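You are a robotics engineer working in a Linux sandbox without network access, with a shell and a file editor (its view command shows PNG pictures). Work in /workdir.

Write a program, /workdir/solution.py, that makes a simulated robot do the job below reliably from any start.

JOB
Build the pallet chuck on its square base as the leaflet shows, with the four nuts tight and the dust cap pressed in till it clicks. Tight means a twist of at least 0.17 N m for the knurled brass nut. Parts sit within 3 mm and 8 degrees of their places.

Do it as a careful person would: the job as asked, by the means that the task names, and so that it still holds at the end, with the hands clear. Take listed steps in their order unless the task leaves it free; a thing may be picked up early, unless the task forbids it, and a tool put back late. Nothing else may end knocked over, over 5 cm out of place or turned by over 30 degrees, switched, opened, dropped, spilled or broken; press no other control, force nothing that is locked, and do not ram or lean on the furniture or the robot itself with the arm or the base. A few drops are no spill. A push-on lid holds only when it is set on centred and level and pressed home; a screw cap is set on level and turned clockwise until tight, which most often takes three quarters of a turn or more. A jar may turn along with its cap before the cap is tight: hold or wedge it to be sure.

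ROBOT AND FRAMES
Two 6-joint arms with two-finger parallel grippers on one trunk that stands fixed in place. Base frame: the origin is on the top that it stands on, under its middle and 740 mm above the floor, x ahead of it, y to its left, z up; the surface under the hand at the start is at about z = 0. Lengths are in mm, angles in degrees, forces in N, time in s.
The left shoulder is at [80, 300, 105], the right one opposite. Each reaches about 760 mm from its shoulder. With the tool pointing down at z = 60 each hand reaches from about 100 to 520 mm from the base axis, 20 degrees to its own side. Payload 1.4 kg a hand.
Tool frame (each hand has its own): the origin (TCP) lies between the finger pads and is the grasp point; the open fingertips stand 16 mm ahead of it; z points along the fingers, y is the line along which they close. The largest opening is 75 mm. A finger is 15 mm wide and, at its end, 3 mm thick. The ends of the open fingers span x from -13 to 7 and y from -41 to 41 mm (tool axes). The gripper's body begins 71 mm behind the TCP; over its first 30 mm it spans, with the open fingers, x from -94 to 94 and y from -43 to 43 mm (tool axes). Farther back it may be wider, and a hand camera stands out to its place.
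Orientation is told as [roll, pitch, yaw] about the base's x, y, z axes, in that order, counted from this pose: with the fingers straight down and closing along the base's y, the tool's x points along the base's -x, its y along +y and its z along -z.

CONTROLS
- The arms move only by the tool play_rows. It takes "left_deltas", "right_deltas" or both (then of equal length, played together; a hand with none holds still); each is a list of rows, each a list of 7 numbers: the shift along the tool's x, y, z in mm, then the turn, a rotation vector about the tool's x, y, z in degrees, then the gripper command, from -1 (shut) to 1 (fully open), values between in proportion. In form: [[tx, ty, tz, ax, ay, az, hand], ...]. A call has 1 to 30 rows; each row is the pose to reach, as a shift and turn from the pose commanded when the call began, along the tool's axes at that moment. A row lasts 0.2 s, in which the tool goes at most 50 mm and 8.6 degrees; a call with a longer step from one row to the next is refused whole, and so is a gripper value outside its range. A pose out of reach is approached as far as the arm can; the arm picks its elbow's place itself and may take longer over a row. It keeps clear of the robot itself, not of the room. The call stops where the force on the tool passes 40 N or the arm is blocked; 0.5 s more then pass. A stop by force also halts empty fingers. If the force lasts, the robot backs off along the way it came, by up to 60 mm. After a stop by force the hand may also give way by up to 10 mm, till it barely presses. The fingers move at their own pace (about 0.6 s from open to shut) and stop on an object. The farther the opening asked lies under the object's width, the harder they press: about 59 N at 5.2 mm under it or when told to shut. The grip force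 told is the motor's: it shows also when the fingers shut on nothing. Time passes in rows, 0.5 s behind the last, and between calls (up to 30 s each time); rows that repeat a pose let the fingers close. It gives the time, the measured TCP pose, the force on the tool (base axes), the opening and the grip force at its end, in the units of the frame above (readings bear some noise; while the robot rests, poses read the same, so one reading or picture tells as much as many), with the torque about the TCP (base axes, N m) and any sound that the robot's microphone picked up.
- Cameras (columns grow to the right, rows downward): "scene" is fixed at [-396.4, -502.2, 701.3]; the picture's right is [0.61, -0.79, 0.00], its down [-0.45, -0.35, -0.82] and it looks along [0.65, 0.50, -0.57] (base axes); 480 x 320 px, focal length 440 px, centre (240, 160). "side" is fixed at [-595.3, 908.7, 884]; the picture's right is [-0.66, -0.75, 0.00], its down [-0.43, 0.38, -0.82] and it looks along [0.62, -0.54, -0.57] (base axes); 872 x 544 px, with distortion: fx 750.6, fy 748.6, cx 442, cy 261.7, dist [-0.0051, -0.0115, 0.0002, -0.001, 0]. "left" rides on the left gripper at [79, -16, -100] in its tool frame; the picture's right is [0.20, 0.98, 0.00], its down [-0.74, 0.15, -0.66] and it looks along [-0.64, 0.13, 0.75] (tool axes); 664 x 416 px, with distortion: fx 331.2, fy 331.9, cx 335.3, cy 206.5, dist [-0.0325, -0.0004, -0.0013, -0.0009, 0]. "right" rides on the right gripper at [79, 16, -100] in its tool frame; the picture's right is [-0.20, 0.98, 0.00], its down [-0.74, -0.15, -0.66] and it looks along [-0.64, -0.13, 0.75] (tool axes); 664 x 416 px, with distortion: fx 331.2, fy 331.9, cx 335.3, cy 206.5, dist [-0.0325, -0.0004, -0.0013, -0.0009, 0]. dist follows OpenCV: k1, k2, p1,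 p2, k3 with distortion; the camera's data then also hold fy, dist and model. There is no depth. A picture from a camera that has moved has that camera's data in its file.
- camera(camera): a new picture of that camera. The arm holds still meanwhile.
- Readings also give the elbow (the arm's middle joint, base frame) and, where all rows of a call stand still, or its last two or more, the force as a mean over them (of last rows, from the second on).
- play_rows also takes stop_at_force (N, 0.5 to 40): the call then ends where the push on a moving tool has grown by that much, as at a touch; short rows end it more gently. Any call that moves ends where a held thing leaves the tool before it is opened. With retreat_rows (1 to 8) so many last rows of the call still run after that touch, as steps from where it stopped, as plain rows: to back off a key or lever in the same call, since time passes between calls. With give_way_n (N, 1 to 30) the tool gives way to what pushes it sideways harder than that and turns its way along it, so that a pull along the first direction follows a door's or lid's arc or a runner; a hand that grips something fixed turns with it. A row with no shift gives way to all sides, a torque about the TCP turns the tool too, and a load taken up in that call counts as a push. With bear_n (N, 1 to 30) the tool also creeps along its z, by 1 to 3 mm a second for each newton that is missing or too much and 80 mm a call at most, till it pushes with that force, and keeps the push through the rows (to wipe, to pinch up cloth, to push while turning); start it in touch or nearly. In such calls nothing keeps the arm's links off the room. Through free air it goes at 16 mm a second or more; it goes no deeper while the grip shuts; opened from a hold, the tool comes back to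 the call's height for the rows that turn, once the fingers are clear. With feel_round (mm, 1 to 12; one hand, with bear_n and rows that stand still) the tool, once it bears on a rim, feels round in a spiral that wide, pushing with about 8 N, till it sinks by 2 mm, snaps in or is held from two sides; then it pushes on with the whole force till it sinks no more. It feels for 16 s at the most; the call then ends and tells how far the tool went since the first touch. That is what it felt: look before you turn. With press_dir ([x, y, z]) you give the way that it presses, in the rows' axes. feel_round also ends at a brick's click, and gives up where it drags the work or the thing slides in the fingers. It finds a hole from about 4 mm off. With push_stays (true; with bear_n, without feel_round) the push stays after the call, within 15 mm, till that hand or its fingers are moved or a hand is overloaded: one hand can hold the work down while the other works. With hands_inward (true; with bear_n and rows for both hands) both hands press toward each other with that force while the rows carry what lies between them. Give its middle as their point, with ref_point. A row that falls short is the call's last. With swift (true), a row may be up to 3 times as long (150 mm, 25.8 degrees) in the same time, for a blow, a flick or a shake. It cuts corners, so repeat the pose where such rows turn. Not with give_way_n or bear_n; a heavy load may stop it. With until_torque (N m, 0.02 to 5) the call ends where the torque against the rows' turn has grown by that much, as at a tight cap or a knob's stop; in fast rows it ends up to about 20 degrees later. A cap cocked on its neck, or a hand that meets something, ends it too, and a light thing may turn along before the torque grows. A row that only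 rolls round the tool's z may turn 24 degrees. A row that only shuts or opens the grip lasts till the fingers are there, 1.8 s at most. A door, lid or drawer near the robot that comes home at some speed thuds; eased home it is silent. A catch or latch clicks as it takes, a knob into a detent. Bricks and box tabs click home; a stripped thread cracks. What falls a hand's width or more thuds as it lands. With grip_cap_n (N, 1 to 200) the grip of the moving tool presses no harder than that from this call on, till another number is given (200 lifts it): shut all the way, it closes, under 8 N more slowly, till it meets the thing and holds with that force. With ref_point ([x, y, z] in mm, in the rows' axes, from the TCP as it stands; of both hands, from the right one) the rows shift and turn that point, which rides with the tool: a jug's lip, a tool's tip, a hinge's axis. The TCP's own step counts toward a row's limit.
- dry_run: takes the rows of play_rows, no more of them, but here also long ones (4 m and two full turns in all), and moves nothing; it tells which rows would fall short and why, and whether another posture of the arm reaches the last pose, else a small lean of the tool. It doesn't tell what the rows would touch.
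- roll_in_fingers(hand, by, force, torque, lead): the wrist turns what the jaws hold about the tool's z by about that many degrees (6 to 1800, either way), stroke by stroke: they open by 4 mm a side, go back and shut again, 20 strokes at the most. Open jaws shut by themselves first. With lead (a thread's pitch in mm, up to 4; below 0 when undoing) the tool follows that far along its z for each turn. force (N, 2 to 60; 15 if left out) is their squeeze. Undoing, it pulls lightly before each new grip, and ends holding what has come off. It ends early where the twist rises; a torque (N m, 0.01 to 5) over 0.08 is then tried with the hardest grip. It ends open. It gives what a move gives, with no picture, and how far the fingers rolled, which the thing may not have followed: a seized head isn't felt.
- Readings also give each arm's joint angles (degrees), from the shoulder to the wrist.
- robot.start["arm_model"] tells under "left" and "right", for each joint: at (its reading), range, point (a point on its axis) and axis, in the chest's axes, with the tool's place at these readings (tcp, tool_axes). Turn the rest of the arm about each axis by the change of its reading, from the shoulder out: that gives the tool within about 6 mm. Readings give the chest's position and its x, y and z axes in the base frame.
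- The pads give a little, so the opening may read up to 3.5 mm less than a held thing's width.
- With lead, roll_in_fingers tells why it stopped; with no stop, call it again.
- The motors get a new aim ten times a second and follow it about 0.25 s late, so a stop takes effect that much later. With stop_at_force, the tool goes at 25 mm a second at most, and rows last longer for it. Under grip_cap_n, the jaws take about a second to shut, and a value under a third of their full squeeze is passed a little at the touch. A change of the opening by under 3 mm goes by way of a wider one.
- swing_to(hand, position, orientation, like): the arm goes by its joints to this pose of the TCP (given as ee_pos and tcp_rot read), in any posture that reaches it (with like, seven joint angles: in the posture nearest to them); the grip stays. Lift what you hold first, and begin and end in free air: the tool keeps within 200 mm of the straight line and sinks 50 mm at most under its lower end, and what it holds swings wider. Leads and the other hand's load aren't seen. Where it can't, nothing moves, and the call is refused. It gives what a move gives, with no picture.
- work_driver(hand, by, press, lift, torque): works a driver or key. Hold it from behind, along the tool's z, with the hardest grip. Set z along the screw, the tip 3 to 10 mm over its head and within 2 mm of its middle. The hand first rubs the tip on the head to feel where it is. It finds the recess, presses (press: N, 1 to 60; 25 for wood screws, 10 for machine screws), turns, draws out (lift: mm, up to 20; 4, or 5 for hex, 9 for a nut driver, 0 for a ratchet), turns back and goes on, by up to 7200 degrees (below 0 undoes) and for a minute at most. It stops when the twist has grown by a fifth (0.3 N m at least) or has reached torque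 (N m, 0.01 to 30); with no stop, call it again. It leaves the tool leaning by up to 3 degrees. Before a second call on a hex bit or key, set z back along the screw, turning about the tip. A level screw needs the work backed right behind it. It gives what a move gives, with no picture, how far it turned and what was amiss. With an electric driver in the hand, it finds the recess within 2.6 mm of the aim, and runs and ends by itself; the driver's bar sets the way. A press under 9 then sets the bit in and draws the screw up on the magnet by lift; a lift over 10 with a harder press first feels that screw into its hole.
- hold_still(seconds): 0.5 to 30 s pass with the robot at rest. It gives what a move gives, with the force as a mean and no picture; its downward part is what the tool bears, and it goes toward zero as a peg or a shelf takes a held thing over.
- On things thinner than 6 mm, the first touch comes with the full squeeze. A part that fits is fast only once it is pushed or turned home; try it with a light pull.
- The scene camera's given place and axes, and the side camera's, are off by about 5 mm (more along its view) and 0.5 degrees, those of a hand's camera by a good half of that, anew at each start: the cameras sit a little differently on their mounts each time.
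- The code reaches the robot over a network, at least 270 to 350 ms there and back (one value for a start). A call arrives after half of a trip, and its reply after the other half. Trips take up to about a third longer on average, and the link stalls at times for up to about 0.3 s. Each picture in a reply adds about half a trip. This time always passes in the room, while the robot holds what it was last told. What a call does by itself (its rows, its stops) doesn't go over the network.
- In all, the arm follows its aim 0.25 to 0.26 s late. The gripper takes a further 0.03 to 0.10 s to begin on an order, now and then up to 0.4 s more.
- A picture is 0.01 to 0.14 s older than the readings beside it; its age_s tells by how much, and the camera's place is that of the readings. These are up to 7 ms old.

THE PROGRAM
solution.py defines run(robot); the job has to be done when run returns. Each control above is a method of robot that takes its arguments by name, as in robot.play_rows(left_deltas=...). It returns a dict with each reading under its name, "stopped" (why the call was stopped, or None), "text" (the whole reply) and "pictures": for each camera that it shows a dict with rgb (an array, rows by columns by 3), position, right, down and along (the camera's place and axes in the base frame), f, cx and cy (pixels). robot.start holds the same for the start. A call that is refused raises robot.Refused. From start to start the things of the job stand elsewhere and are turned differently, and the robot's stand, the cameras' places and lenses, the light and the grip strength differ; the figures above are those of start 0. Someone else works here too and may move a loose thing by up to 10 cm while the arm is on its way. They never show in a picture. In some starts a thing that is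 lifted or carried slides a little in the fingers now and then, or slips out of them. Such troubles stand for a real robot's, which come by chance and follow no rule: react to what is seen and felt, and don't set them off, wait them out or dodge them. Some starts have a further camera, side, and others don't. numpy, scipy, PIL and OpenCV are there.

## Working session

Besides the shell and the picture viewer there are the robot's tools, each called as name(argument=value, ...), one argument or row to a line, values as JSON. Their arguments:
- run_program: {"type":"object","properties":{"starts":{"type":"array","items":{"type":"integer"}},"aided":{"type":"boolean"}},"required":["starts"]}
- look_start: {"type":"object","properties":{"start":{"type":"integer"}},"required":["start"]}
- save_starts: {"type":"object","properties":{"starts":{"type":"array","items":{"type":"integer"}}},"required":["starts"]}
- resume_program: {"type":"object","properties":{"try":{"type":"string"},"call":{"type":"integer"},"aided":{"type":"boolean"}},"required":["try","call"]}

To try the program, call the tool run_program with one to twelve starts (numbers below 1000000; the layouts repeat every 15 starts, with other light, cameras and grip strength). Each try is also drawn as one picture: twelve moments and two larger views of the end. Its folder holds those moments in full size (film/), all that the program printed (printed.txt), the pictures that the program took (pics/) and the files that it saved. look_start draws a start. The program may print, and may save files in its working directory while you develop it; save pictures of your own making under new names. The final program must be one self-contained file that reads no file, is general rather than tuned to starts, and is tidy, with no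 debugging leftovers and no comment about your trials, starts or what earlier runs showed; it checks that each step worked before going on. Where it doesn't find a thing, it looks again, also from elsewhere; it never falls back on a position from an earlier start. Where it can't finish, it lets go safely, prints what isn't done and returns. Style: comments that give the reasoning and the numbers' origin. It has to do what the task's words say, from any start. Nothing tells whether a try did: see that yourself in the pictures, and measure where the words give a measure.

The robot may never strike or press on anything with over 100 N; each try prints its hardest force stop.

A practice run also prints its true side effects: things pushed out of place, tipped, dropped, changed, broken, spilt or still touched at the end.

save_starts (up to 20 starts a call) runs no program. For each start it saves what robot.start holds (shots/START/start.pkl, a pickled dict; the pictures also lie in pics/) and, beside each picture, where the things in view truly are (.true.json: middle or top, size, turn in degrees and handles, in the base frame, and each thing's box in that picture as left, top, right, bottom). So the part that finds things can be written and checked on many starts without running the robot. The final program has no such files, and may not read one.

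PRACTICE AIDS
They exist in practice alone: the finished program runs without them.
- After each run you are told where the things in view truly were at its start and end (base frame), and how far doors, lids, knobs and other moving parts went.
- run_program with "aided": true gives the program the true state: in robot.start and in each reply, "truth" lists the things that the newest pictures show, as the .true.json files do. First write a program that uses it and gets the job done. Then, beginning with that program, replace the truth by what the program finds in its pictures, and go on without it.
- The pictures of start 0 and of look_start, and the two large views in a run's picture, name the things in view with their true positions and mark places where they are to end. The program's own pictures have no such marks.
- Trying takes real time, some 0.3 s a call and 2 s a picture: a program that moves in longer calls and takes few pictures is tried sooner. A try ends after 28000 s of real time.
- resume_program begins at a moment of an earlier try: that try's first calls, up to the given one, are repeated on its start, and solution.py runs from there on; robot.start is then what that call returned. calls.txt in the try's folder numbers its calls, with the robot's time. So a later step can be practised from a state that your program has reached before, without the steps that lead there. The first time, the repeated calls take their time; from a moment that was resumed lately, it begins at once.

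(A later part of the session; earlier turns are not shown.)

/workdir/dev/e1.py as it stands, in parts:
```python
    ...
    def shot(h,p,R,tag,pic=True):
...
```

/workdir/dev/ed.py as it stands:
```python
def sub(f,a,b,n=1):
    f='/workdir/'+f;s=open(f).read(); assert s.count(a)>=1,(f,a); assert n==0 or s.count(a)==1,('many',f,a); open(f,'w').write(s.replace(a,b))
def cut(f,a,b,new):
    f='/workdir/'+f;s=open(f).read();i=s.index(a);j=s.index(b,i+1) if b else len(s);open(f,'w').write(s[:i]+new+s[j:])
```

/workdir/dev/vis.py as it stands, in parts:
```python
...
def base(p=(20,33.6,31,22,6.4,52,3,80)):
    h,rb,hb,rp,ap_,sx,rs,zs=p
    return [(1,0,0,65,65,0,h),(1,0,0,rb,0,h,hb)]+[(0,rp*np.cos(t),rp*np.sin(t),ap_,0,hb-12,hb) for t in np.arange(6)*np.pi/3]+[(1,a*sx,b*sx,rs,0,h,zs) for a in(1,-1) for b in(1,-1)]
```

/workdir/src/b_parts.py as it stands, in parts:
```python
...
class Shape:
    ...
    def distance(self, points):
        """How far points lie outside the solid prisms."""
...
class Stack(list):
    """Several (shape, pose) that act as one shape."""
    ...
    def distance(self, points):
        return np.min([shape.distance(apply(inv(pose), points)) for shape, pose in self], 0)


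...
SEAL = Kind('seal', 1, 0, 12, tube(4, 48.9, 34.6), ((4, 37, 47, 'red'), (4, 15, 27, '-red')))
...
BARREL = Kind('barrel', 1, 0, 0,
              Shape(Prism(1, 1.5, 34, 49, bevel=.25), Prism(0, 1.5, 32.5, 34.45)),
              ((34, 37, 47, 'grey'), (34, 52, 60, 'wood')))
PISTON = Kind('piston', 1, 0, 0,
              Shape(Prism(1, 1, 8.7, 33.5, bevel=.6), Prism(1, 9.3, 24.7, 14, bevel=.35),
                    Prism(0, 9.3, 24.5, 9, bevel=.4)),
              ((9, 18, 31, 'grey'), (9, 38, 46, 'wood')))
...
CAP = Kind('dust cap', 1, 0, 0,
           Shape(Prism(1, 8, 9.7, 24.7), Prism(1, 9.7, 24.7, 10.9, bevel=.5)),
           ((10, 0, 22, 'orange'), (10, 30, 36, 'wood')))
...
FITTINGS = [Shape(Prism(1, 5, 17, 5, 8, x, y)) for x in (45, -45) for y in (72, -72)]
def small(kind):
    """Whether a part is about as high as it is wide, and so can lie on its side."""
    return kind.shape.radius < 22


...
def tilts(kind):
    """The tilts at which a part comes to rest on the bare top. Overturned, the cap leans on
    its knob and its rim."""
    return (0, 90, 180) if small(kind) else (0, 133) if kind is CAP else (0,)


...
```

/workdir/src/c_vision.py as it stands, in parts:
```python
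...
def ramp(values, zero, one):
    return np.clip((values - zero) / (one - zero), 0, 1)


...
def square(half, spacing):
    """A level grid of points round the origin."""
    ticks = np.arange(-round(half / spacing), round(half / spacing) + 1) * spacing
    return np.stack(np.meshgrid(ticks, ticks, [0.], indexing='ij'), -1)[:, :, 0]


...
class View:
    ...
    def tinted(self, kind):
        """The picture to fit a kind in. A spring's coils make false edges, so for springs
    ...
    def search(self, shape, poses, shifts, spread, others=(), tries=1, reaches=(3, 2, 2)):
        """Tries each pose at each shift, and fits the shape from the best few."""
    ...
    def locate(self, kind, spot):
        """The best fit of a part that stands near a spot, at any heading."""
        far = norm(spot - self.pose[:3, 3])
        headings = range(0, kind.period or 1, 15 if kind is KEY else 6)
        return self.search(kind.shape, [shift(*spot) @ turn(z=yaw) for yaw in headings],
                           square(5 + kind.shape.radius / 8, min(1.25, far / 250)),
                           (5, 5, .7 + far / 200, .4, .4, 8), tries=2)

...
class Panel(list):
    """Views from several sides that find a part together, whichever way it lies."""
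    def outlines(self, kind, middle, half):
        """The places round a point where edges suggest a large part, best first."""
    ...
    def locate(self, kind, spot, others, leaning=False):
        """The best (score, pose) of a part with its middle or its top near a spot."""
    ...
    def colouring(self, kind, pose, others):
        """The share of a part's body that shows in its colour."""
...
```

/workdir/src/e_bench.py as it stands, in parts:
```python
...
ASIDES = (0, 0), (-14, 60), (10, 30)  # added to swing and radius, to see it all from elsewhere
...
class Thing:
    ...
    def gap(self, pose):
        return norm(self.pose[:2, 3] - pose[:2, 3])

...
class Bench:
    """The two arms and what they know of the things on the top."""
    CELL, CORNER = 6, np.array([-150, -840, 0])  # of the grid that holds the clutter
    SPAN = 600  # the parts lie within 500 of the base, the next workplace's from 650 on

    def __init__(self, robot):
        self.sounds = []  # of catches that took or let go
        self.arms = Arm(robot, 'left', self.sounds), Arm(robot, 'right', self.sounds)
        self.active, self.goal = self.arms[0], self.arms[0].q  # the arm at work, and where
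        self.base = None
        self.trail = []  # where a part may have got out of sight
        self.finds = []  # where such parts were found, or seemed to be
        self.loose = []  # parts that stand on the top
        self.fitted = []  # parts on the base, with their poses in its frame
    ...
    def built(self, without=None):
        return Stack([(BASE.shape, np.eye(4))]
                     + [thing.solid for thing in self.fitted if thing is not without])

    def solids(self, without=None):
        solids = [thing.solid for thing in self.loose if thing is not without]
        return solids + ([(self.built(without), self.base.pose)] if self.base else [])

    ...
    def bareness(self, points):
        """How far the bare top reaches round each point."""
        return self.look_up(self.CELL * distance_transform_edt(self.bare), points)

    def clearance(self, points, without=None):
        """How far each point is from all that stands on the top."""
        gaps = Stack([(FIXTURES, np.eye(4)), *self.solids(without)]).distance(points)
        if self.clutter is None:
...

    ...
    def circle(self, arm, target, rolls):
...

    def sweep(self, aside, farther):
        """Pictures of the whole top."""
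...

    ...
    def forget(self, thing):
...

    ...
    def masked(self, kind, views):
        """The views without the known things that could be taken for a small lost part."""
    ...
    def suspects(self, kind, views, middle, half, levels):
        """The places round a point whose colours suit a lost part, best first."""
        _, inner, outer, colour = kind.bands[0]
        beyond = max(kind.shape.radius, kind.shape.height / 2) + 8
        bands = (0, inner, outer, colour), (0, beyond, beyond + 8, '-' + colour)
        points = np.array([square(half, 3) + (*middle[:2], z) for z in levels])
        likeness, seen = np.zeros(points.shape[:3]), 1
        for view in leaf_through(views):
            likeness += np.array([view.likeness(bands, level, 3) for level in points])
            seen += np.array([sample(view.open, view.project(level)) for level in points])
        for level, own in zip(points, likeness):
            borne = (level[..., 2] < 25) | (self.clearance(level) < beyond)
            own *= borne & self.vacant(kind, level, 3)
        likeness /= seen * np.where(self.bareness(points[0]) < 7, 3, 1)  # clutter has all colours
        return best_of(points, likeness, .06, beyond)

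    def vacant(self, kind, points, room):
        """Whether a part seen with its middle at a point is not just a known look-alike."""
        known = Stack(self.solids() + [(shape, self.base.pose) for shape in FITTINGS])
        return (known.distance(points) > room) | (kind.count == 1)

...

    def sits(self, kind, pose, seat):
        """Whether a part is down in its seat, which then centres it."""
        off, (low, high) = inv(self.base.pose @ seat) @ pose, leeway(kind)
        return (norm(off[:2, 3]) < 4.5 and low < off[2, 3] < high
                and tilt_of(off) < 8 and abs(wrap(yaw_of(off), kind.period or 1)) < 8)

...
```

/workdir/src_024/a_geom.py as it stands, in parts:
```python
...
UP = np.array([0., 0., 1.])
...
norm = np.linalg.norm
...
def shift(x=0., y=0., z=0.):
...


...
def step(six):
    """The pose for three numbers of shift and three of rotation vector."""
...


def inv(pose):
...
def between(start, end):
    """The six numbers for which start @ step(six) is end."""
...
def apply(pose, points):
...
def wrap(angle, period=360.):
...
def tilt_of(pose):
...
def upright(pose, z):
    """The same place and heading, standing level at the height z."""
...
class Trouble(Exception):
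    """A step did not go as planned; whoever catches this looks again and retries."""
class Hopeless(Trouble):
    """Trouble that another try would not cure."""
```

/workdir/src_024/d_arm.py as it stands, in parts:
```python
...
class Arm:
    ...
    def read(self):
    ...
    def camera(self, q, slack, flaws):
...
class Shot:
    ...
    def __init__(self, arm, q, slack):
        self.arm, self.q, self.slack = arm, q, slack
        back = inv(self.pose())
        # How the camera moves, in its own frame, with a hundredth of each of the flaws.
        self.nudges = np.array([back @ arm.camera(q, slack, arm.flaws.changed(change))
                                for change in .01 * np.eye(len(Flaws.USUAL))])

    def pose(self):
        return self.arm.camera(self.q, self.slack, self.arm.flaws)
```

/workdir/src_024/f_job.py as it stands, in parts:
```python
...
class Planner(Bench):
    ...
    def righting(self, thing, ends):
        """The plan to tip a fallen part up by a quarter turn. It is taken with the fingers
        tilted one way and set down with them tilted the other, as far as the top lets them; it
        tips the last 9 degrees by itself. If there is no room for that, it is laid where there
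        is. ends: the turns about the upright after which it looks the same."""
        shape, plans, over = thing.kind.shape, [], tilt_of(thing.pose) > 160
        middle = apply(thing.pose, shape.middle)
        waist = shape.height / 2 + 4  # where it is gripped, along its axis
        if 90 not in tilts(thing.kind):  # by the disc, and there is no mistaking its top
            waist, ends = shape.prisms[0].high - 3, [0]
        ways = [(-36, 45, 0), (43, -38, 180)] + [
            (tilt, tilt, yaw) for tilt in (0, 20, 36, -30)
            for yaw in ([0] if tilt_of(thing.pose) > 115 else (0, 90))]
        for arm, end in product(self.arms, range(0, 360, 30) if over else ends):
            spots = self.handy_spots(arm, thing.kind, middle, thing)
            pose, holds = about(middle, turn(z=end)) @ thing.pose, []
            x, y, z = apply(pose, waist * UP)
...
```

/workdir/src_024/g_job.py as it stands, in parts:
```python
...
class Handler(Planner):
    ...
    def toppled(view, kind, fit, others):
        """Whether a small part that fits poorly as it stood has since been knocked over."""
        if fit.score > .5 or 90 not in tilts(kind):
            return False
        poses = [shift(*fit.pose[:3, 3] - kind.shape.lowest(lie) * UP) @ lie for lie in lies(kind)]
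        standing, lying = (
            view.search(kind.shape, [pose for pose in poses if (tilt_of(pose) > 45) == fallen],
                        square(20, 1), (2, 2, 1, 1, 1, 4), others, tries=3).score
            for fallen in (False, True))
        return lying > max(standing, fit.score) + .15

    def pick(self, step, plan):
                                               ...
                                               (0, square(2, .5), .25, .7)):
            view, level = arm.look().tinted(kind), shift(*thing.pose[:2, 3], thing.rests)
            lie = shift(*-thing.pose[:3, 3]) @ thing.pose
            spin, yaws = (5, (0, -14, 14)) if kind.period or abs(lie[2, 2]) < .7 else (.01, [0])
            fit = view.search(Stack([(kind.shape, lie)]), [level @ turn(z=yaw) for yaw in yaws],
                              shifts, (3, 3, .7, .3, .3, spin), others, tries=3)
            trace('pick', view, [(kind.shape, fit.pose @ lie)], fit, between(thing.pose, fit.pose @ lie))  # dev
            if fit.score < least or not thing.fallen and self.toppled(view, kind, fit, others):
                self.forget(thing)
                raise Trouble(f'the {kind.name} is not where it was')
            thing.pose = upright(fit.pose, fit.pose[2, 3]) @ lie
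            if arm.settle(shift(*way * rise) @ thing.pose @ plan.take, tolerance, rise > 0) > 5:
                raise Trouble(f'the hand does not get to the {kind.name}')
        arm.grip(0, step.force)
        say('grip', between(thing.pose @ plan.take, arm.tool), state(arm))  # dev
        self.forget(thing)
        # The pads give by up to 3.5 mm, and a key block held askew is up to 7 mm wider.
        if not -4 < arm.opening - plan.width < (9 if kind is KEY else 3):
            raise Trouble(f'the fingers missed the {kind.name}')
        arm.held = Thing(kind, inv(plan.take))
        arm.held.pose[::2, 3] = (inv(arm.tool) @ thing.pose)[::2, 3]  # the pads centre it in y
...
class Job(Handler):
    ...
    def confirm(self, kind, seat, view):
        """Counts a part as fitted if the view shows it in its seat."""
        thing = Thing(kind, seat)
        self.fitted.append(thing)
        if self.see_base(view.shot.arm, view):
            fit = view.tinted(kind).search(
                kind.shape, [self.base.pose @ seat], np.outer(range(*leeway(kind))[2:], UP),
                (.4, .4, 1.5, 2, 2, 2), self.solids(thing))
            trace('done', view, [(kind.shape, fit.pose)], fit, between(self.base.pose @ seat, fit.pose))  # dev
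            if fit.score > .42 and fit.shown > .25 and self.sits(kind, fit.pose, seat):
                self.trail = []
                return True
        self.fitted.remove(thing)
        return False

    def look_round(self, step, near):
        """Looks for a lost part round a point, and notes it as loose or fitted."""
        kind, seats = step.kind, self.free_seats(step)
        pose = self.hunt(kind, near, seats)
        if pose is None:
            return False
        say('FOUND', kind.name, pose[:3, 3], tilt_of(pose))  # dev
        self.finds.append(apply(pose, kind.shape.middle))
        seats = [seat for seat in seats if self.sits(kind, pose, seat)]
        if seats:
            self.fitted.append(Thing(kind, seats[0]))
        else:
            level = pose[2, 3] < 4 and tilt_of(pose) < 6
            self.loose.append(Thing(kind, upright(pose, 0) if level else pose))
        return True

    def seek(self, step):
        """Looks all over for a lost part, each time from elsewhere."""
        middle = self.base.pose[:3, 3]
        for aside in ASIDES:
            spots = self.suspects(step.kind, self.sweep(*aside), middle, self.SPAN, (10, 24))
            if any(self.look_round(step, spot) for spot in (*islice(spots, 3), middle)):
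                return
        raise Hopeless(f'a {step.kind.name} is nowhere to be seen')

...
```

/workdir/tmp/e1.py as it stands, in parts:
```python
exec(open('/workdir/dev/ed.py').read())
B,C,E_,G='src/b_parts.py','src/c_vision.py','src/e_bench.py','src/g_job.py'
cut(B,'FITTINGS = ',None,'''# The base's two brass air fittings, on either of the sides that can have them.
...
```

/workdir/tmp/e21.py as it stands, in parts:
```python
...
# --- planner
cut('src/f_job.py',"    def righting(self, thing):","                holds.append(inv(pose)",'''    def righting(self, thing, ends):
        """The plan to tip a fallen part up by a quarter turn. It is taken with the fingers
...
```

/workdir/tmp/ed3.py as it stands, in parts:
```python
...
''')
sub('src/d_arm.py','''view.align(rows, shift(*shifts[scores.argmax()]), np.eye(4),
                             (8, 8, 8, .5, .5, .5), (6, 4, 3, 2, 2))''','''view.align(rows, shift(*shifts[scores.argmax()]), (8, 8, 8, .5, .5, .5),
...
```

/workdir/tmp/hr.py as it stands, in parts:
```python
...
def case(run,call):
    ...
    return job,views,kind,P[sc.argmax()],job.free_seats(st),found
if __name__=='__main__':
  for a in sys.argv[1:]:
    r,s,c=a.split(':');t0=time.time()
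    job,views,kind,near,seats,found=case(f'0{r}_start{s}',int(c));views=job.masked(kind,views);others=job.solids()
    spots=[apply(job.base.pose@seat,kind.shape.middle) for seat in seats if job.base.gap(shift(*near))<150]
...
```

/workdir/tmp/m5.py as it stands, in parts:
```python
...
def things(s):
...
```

```bash
cd /workdir && export OMP_NUM_THREADS=1 OPENBLAS_NUM_THREADS=1 && cat > tmp/e2.py <<'E'
exec(open('/workdir/dev/ed.py').read())
B,C,D,E_,F,G='src/b_parts.py','src/c_vision.py','src/d_arm.py','src/e_bench.py','src/f_job.py','src/g_job.py'
sub(D,'''        self.arm, self.q, self.slack = arm, q, slack
''','''        self.arm, self.q, self.slack = arm, q, slack
        self.fix = np.eye(4)  # what is known to be amiss in this one picture
''')
sub(D,"        return self.arm.camera(self.q, self.slack, self.arm.flaws)","        return self.fix @ self.arm.camera(self.q, self.slack, self.arm.flaws)")
sub(E_,"own *= borne & self.vacant(kind, level, 3)","own *= borne & self.vacant(kind, level)")
cut(E_,"    def vacant(self","    def sits(self",'''    def vacant(self, kind, points):
        """Whether a part seen with its middle at a point is not just a known look-alike."""
        known = Stack(self.solids() + [(shape, self.base.pose) for shape in FITTINGS])
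        return (known.distance(points) > 2) | (kind.count == 1)

    def doubt(self, kind, pose):
        """What speaks against a find: a tray's corner fits a key block nearly as well as a
        real one, and chance fits abound among the edges of other things."""
        middle, rims = apply(pose, [kind.shape.middle]), apply(pose, kind.shape.rims[:, :3])
        lowest = kind.shape.lowest(pose)
        if lowest < -5 or not self.vacant(kind, middle):
            return 1
        doubt = .07 * sum(norm(middle - place) < 10 for place in self.finds)  # tried in vain
        doubt += .2 * (tilt_of(pose) > 115)  # overturned, a part shows little more than a circle
        if lowest < 5 and (not small(kind) or abs(wrap(tilt_of(pose), 90)) < 12):
            return doubt + .35 * (self.bareness(middle)[0] < 4)
        # It must lie on something, or else at least lean on something.
        if Stack(self.solids()).distance(middle * [1, 1, 0] + lowest * UP)[0] < 3 and small(kind):
            return doubt + .08
        return doubt + (.2 if self.clearance(rims).min() < 4 else .3)

    def register(self, view):
        """Sets a view right by the base, if that shows in it: views differ by up to 3 mm."""
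        self.base.pose = upright(self.base.pose, 0)
        fit = view.search(self.built(), [self.base.pose], square(6, .5), (3, 3, 3, .4, .4, 2))
        if fit.score > .45 and fit.shown > .3:
            view.shot.fix = self.base.pose @ inv(fit.pose)
            view.pose = view.shot.pose()
        say('  register', fit.score, fit.shown, between(self.base.pose, fit.pose))  # dev
        return view

    def hunt(self, kind, near, seats, least):
        """The pose of a lost part within a hand's span of a point, or None if nothing there
        has the least merit. It may lie on other things, or sit in one of its seats."""
        arm = min(self.arms, key=lambda arm: norm(near - arm.linkage.foot))
        views, at_work = self.circle(arm, near, (-70, 0, 70)), self.base.gap(shift(*near)) < 150
        views = self.masked(kind, map(self.register, views) if at_work else views)
        if not views:
            return None
        panel, others = Panel(view.tinted(kind) for view in views), self.solids()

        def weigh(score, pose):
            score *= ramp(panel.colouring(kind, pose, others), .1, .3)  # steel mirrors much
            seated = score > self.SHOWS and any(self.sits(kind, pose, seat) for seat in seats)
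            say('  spot', score, score - (0 if seated else self.doubt(kind, pose)), apply(pose, kind.shape.middle), tilt_of(pose), seated)  # dev
            return score - (0 if seated else self.doubt(kind, pose)), pose

        places = [self.base.pose @ seat for seat in seats if at_work]
        found = [weigh(*panel.fit(Stack([(kind.shape, np.eye(4))]), place, [1] * 6, others))
                 for place in places]
        spots = list(islice(self.suspects(kind, views, near, 150, range(6, 95, 8)), 8))
        spots += [apply(place, kind.shape.middle) for place in places]
        if kind in (BARREL, PISTON, CAP):  # their colours abound on the base and the leaflet
            spots += islice(panel.outlines(kind, near, 150), 4)
        for spot in spots:
            if all(merit < .7 for merit, _ in found):
                found.append(weigh(*panel.locate(kind, spot, others)))
        for _, pose in sorted(found, key=first, reverse=True)[:3]:
            if small(kind) and all(merit < .55 for merit, _ in found):
                spot = apply(pose, kind.shape.middle) + 4 * UP
                score, pose = panel.locate(kind, spot, others, leaning=True)
                found.append(weigh(score - .05, pose))  # so many more poses fit better by chance
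        for view in views: trace('hunt', view, [(kind.shape, max(found, key=first, default=(0, shift(*near)))[1])])  # dev
        return max([(least, None), *found], key=first)[1]

''')
sub(E_,'''the next workplace's from 650 on
''','''the next workplace's from 650 on
    SHOWS = .42  # the score from which a part counts as seen in its seat
''')
sub(F,"if 90 not in tilts(thing.kind):","if not small(thing.kind):")
sub(G,"if fit.score > .5 or 90 not in tilts(kind):","if fit.score > .5 or not small(kind):")
sub(G,'''            if fit.score > .42 and fit.shown > .25 and self.sits(kind, fit.pose, seat):''','''            least = .7 if kind is SEAL else self.SHOWS  # hung up on the boss, half of it still fits
            if fit.score > least and fit.shown > .25 and self.sits(kind, fit.pose, seat):''')
sub(G,"    def look_round(self, step, near):","    def look_round(self, step, near, least=.36):")
sub(G,"pose = self.hunt(kind, near, seats)","pose = self.hunt(kind, near, seats, least)")
sub(G,"level = pose[2, 3] < 4 and tilt_of(pose) < 6","level = pose[2, 3] < 4 and tilt_of(pose) < (12 if small(kind) else 6)")
cut(G,'        """Looks all over for a lost part, each',"        raise Hopeless(f'a {step",'''        """Looks all over for a lost part, each time from elsewhere and content with less."""
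        middle = self.base.pose[:3, 3]
        for aside, least in zip(ASIDES, (.36, .31, .26)):
            views = self.masked(step.kind, self.sweep(*aside))
            spots = islice(self.suspects(step.kind, views, middle, self.SPAN, (10, 24)), 3)
            if any(self.look_round(step, spot, least) for spot in (middle, *spots)):
                return
''')
sub(G,'''                raise Trouble(f'the hand does not get to the {kind.name}')''','''                self.forget(thing)
                raise Trouble(f'the hand does not get to the {kind.name}')''')
E
python tmp/e2.py; cat > tmp/hr2.py <<'E'
exec(open('/workdir/tmp/hr.py').read().split("if __name__")[0])
class S:
    def __init__(s,p): s.p=p;s.fix=np.eye(4)
    def pose(s): return s.fix@s.p
def trace(*a): pass
ims=[];L=[]
for a in sys.argv[1:]:
    r,s,c=a.split(':');t0=time.time();o=[];reg=[]
    def say(*x):
        if 'spot' in x[0]: o.append(x[1:])
        if 'register' in x[0]: reg.append(f'{x[1]:.2f}/{norm(x[3][:3]):.1f}')
    job,views,kind,near,seats,found=case(f'0{r}_start{s}',int(c));job.finds=[]
    for v in views: v.shot=S(v.pose)
    job.circle=lambda *a:iter(views)
    pose=job.hunt(kind,near,seats,.36)
    n=len(seats)*bool(reg)
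    same='-' if pose is None and found is None else 'NEW' if found is None else 'LOST' if pose is None else 'same' if norm(found-apply(pose,kind.shape.middle))<kind.shape.height/2+5 else 'OTHER'
    t=[];seen=[]
    for x in sorted(o,key=lambda x:-x[1]):
        if not any(norm(x[2]-y)<6 for y in seen): seen.append(x[2]);t.append(f"{x[0]:.2f}>{x[1]:.2f}{x[2].round().astype(int)}t{x[3]:.0f}{'S' if x[4] else ''}".replace('  ',' '))
    print(a,kind.name[:6],same,f'{time.time()-t0:.0f}s',*reg,'seat',round(max([x[0] for x in o[:n]],default=0),2),'|',*t[:2],flush=True)
E
time python tmp/hr2.py 25:95:96 25:95:123 25:95:378 25:99:1109 25:99:1200 25:96:909 25:94:351 25:101:338 25:101:90 25:97:90 25:93:418 23:77:816 23:77:922 20:53:349 22:73:198 22:64:234
```

```text
25:95:96 spring NEW 9s 0.84/1.0 0.80/1.3 0.81/1.6 seat 0.0 | 0.64>0.64[300 208 12]t1 0.19>0.11[291 203 25]t91
25:95:123 spring NEW 2s 0.81/0.8 0.79/1.5 0.79/1.3 seat 0.09 | 0.70>0.70[300 207 12]t2 0.38>0.30[312 151 36]t93
25:95:378 spring NEW 3s 0.78/2.4 0.76/2.0 0.76/1.6 seat -0.0 | 0.71>0.71[298 205 12]t3 0.57>0.49[314 143 38]t92
25:99:1109 key bl NEW 14s 0.63/0.3 0.71/1.0 0.66/0.5 seat 0.13 | 0.66>0.58[ 386 -156  80]t23 0.21>0.01[374 -98 38]t90
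25:99:1200 key bl NEW 20s 0.59/1.3 0.67/1.2 0.64/1.4 seat 0.22 | 0.62>0.54[ 386 -155  80]t23 0.49>0.19[ 278 -150  48]t90
25:96:909 key bl same 10s 0.67/1.3 0.68/1.0 0.66/2.1 seat 0.57 | 0.57>0.57[304 105 78]t1S 0.33>0.25[205 51 24]t87
25:94:351 piston same 6s 0.47/1.0 0.46/1.0 0.44/0.8 seat 0.77 | 0.77>0.77[354 26 59]t4S
25:101:338 piston same 6s 0.47/3.1 0.46/1.8 0.45/1.6 seat 0.8 | 0.80>0.80[ 372 -174  60]t4S
25:101:90 seal same 1s 0.78/1.3 0.79/0.4 0.82/0.5 seat 0.94 | 0.94>0.74[ 374 -174  29]t7
25:97:90 seal same 1s 0.77/0.5 0.77/0.5 0.78/0.3 seat 0.94 | 0.94>0.74[ 412 -242  31]t9
25:93:418 nut same 1s 0.68/1.2 0.66/1.1 0.71/3.1 seat 0.85 | 0.85>0.85[216  4 83]t1S 0.00>-1.00[321  1 81]t2
23:77:816 key bl NEW 11s 0.77/0.8 0.68/1.9 0.69/0.9 seat 0.02 | 0.62>0.62[298 -48  5]t89 0.08>-0.00[358 64 73]t94
23:77:922 key bl same 3s 0.65/2.8 0.66/0.7 0.76/0.9 seat 0.0 | 0.74>0.74[333 -34  5]t91 0.00>-0.08[357 74 82]t5
20:53:349 piston same 6s 0.44/1.3 0.41/0.7 0.42/0.4 seat 0.78 | 0.78>0.78[374 65 60]t4S
22:73:198 dust c NEW 23s seat 0 | 0.72>0.52[ 234 -304  16]t134 0.31>0.11[ 222 -297  14]t135
22:64:234 dust c - 14s seat 0 | 0.27>-0.28[ 440 -254  14]t131 0.00>-0.55[ 369 -302  12]t137
real	2m9.003s
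user	2m4.829s
sys	0m0.248s
```

```bash
cd /workdir && export OMP_NUM_THREADS=1 OPENBLAS_NUM_THREADS=1 && wc -l src/*.py && cat dev/build.py && cat src/a_geom.py src/b_parts.py
```

```text
   106 src/a_geom.py
   175 src/b_parts.py
   347 src/c_vision.py
   340 src/d_arm.py
   467 src/e_bench.py
   189 src/f_job.py
   488 src/g_job.py
  2112 total
"""python dev/build.py [final] limit=MINUTES [exp=FILE] [resume=runs/X/state_N.pkl]"""
import sys,glob,zlib,base64,re
a=dict((x.split('=')+[1])[:2] for x in sys.argv[1:])
s='\n\n\n'.join(open(f).read().strip('\n') for f in sorted(glob.glob('/workdir/src/*.py')))+'\n'
if 'final' in a: s=''.join(l for l in s.splitlines(True) if not l.rstrip().endswith('# dev'))
else:
    s+=open('/workdir/dev/tail.py').read()
    s+='RESUME = '+(repr((int(re.findall(r'state_(\d+)',a['resume'])[0]),base64.b64encode(zlib.compress(open(a['resume'],'rb').read())))) if 'resume' in a else 'None')+'\n'
    s+=f'LIMIT = {int(a["limit"])*60}\n'
    if 'exp' in a: s+=open(a['exp']).read()
compile(s,'solution.py','exec');open('/workdir/solution.py','w').write(s);print(len(s.splitlines()),'lines',len(s),'bytes')
"""Builds the pallet chuck on its base in the leaflet's order: seal, six springs, barrel,
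piston, ball cage, cover, four nuts, four key blocks, dust cap.

The arms' readings are off by centimetres and degrees, while the fits have under a
millimetre of play. So everything rests on the hand cameras: the edges of a solid model of
each part are fitted to the pictures. Those fits calibrate the arms, find the parts, tell
how a part lies in the fingers, steer it to its seat and check that it got there.

Lengths are in mm, angles in degrees, forces in N. A pose is a 4 x 4 matrix.
"""
import cmath
import copy
import math
import re
from collections import namedtuple
from functools import cached_property, lru_cache
from itertools import islice, product
from operator import itemgetter

import cv2
import numpy as np
from scipy.ndimage import distance_transform_edt, map_coordinates
from scipy.spatial import ConvexHull
from scipy.spatial.transform import Rotation

# ------------------------------------------------------------------------------ geometry

UP = np.array([0., 0., 1.])
DOWN = np.diag([-1., 1., -1., 1.])  # the tool at roll = pitch = yaw = 0
norm = np.linalg.norm
first = itemgetter(0)


def shift(x=0., y=0., z=0.):
    pose = np.eye(4)
    pose[:3, 3] = x, y, z
    return pose


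def turn(x=0., y=0., z=0.):
    """The turn by a rotation vector."""
    pose = np.eye(4)
    pose[:3, :3] = cv2.Rodrigues(np.radians([float(x), y, z]))[0]
    return pose


def step(six):
    """The pose for three numbers of shift and three of rotation vector."""
    pose = turn(*six[3:6])
    pose[:3, 3] = six[:3]
    return pose


def inv(pose):
    back = np.eye(4)
    back[:3, :3] = pose[:3, :3].T
    back[:3, 3] = -back[:3, :3] @ pose[:3, 3]
    return back


def between(start, end):
    """The six numbers for which start @ step(six) is end."""
    pose = inv(start) @ end
    return np.r_[pose[:3, 3], Rotation.from_matrix(pose[:3, :3]).as_rotvec(degrees=True)]


def apply(pose, points):
    return np.asarray(points, float) @ pose[:3, :3].T + pose[:3, 3]


def about(point, rotation):
    """A rotation in the base's axes, made about a point."""
    return shift(*point) @ rotation @ shift(*-np.asarray(point))


def unit(vectors):
    return vectors / np.maximum(norm(vectors, axis=-1, keepdims=True), 1e-9)


def wrap(angle, period=360.):
    return (angle + period / 2) % period - period / 2


def bearing(vector):
    return math.degrees(math.atan2(vector[1], vector[0]))


def yaw_of(pose):
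    return bearing(pose[:, 0])


def tilt_of(pose):
    return math.degrees(math.acos(np.clip(pose[2, 2], -1, 1)))


def upright(pose, z):
    """The same place and heading, standing level at the height z."""
    return shift(*pose[:2, 3], z) @ turn(z=yaw_of(pose))


class Trouble(Exception):
    """A step did not go as planned; whoever catches this looks again and retries."""


class Hopeless(Trouble):
    """Trouble that another try would not cure."""
# --------------------------------------------------------------------------------- parts

# An upright prism, solid or cut in from above: round with the radius a, or a box of half
# sizes a and b. A bevel sets the upper rim back into the material.
Prism = namedtuple('Prism', 'solid low high a b x y bevel', defaults=(0, 0, 0, 0))


class Shape:
    """A solid made of prisms, with points along its edges."""
    MARCH = np.r_[np.geomspace(.6, 8, 8), np.arange(10, 120, 3)]  # steps along a sight line

    def __init__(self, *prisms):
        self.prisms = prisms
        self.height = max(p.high for p in prisms)
        self.radius = max(math.hypot(p.a, p.b) for p in prisms)
        self.middle = self.height / 2 * UP
        # Lower rims lie in shadow, so they weigh less.
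        self.rims = np.vstack([self.rim(p, p.high, -p.bevel if p.solid else p.bevel, 1)
                               + self.rim(p, p.low, 0, .3) for p in prisms])

    @staticmethod
    def rim(p, z, wider, weight):
        """Rows of point, tangent and weight round a prism."""
        a, b = p.a + wider, p.b + wider
        if p.b:
            rows = [(a * (i - j * u), b * (j + i * u), -j, i)
                    for i, j in ((1, 0), (0, 1), (-1, 0), (0, -1))
                    for u in np.linspace(-.85, .85, int(4 + (b if i else a) / 2))]
        else:
            rows = [(a * math.cos(t), a * math.sin(t), -math.sin(t), math.cos(t))
                    for t in np.linspace(0, 2 * math.pi, int(10 + 1.8 * a), endpoint=False)]
        return [(p.x + x, p.y + y, z, u, v, 0, weight) for x, y, u, v in rows]

    def edges(self, eye):
        """The rows of all rims and upright outlines that can be seen from a point."""
        rows = []
        for p in (p for p in self.prisms if p.solid):
            if p.b:  # the big plates' corners are rounded off and give no edge
                feet = [(i * p.a, j * p.b) for i in (1, -1) for j in (1, -1) if p.a < 30]
            else:
                far, way = cmath.polar(complex(eye[0] - p.x, eye[1] - p.y))
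                half = math.acos(p.a / max(far, p.a))
                feet = [(p.a * math.cos(t), p.a * math.sin(t)) for t in (way + half, way - half)]
            heights = np.linspace(p.low, p.high, int(3 + (p.high - p.low) / 2.5))[1:-1]
            rows += [(p.x + x, p.y + y, z, 0, 0, 1, 1) for x, y in feet for z in heights]
        rows = np.vstack([self.rims, *rows])
        return rows[~self.hides(rows[:, :3], eye)]

    def hides(self, points, eye):
        lines = points[:, None] + unit(eye - points)[:, None] * self.MARCH[:, None]
        x, y, z = np.ascontiguousarray(lines.transpose(2, 0, 1), np.float32)
        inside = np.zeros(x.shape, bool)
        for p in self.prisms:
            u, v = x - p.x, y - p.y
            hit = (abs(u) < p.a) & (abs(v) < p.b) if p.b else u * u + v * v < p.a ** 2
            hit &= z > p.low
            inside = inside | hit & (z < p.high) if p.solid else inside & ~hit
        return inside.any(1)

    def lowest(self, pose):
        return min(apply(pose, self.rims[:, :3])[:, 2].min(), pose[2, 3])

    def distance(self, points):
        """How far points lie outside the solid prisms."""
        x, y, z = np.moveaxis(points, -1, 0)
        return np.min([np.maximum(np.maximum(abs(x - p.x) - p.a, abs(y - p.y) - p.b) if p.b
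                                  else np.hypot(x - p.x, y - p.y) - p.a,
                                  np.maximum(z - p.high, p.low - z))
                       for p in self.prisms if p.solid], 0)


class Stack(list):
    """Several (shape, pose) that act as one shape."""

    def edges(self, eye):
        rows = []
        for shape, pose in self:
            own = shape.edges(apply(inv(pose), eye))
            rows.append(np.c_[apply(pose, own[:, :3]), own[:, 3:6] @ pose[:3, :3].T, own[:, 6]])
        rows = np.vstack(rows)
        return rows[~self.hides(rows[:, :3], eye)]

    def hides(self, points, eye):
        hidden = np.zeros(len(points), bool)
        for shape, pose in self:
            hidden |= shape.hides(apply(inv(pose), points), apply(inv(pose), eye))
        return hidden

    def distance(self, points):
        return np.min([shape.distance(apply(inv(pose), points)) for shape, pose in self], 0)


def tube(height, outer, inner, bevel=0.):
    return Shape(Prism(1, 0, height, outer, bevel=bevel), Prism(0, 0, height, inner, bevel=bevel))


# All sizes were measured in close views of the parts. A part's frame is under its middle.
POCKETS = [apply(turn(z=60 * i), (22, 0, 0))[:2] for i in range(6)]
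STUDS = [(52, 52), (-52, -52), (52, -52), (-52, 52)]  # crosswise, as nuts are tightened
SLOTS = [(10.4, 6.4, 45, 0), (10.4, 6.4, -45, 0), (6.4, 10.4, 0, 45), (6.4, 10.4, 0, -45)]

# period: the turn after which a part looks the same (0 if it is round). rests: the height
# at which it is laid out. bands: level rings (height, inner and outer radius) with the
# colour that shows there, or with '-' the colour that does not.
Kind = namedtuple('Kind', 'name count period rests shape bands')
BASE = Kind('base', 1, 180, 0,
            Shape(Prism(1, 2.4, 22, 65, 65, bevel=.3), Prism(1, 22, 32, 33.45),
                  *(Prism(0, 8, 32, 6.67, 0, *xy) for xy in POCKETS),
                  *(Prism(1, 22, 81.2, 3, 0, *xy, 1) for xy in STUDS)),
            ((32, 0, 30, 'grey'), (22, 42, 60, 'black'), (32, 0, 12, '-black'),
             (22, 105, 115, '-black')))
SEAL = Kind('seal', 1, 0, 12, tube(4, 48.9, 34.6), ((4, 37, 47, 'red'), (4, 15, 27, '-red')))
SPRING = Kind('spring', 6, 0, 0, tube(25, 6, 3.9),
              ((23, 0, 5, 'yellow'), (3, 0, 5, 'yellow'), (12, 10, 18, 'wood')))
BARREL = Kind('barrel', 1, 0, 0,
              Shape(Prism(1, 1.5, 34, 49, bevel=.25), Prism(0, 1.5, 32.5, 34.45)),
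              ((34, 37, 47, 'grey'), (34, 52, 60, 'wood')))
PISTON = Kind('piston', 1, 0, 0,
              Shape(Prism(1, 1, 8.7, 33.5, bevel=.6), Prism(1, 9.3, 24.7, 14, bevel=.35),
                    Prism(0, 9.3, 24.5, 9, bevel=.4)),
              ((9, 18, 31, 'grey'), (9, 38, 46, 'wood')))
CAGE = Kind('ball cage', 1, 0, 0, tube(17.8, 20, 14.8, .25),
            ((17, 15, 19, 'yellow'), (3, 15, 19, 'yellow'), (9, 26, 32, 'wood')))
COVER = Kind('cover', 1, 90, 0,
             Shape(Prism(1, 0, 10, 65, 65), Prism(1, 10, 24.8, 29, bevel=.3),
                   Prism(0, 0, 24.3, 21.2, bevel=.7),
                   *(Prism(0, 0, 10, 3.6, 0, *xy) for xy in STUDS),
                   *(Prism(0, 3, 10, *slot) for slot in SLOTS)),
             ((10, 42, 62, 'teal'), (25, 22, 28, '-teal'), (10, 80, 95, 'wood')))
NUT = Kind('nut', 4, 0, 0, tube(14, 11, 3.5, .4),
           ((10, 4, 10, 'yellow'), (2, 4, 10, 'yellow'), (7, 17, 23, 'wood')))
KEY = Kind('key block', 4, 180, 0, Shape(Prism(1, .5, 26.6, 9.9, 5.9, bevel=.5)),
           ((27, 0, 5, 'grey'), (27, 14, 22, 'wood')))
CAP = Kind('dust cap', 1, 0, 0,
           Shape(Prism(1, 8, 9.7, 24.7), Prism(1, 9.7, 24.7, 10.9, bevel=.5)),
           ((10, 0, 22, 'orange'), (10, 30, 36, 'wood')))
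KINDS = (BASE, COVER, SEAL, BARREL, PISTON, CAP, CAGE, NUT, SPRING, KEY)  # large to small
# The base's two brass air fittings, on either of the sides that can have them.
FITTINGS = [Shape(Prism(1, 5, 17, 5, 8, x, y)) for x in (45, -45) for y in (72, -72)]


def small(kind):
    """Whether a part is about as high as it is wide, and so can lie on its side."""
    return kind.shape.radius < 22


def leeway(kind):
    """How far under and over its seat a part may show once it is put there. Views differ by
    3 mm. A nut may slide down its stud, the cap is yet to be pressed home, and the barrel's
    rim is easily taken for the piston's."""
    return -9 if kind is NUT else -3, 7 if kind is CAP else 5 if kind is PISTON else 3


def tilts(kind):
    """The tilts at which a part comes to rest on the bare top. Overturned, the cap leans on
    its knob and its rim."""
    return (0, 90, 180) if small(kind) else (0, 133) if kind is CAP else (0,)


def lies(kind, leaning=False):
    """The ways in which a dropped part may show, as poses about its middle: a small one
    upright or on a side, or else leaning; a flat one level, with an edge on something, or
    overturned."""
    poses = [turn(z=yaw) for yaw in range(0, kind.period or 1, 15)]
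    if not small(kind):
        poses += [turn(z=way) @ turn(y=tilt) @ turn(z=-way) @ pose
                  for tilt in (9, 19, 30, *tilts(kind)[1:])
                  for way in range(0, 360, 20 if tilt > 90 else 45) for pose in poses]
    elif leaning:
        poses = [turn(z=way) @ turn(y=tilt) @ face for tilt in (18, 36, 54, 72)
                 for way in range(0, 360, 24) for face in poses[::6]]
    else:
        poses += [turn(z=way) @ turn(y=90) @ face for way in range(0, 180, 15)
                  for face in poses[::6]]
    return [pose @ shift(*-kind.shape.middle) for pose in poses]
```

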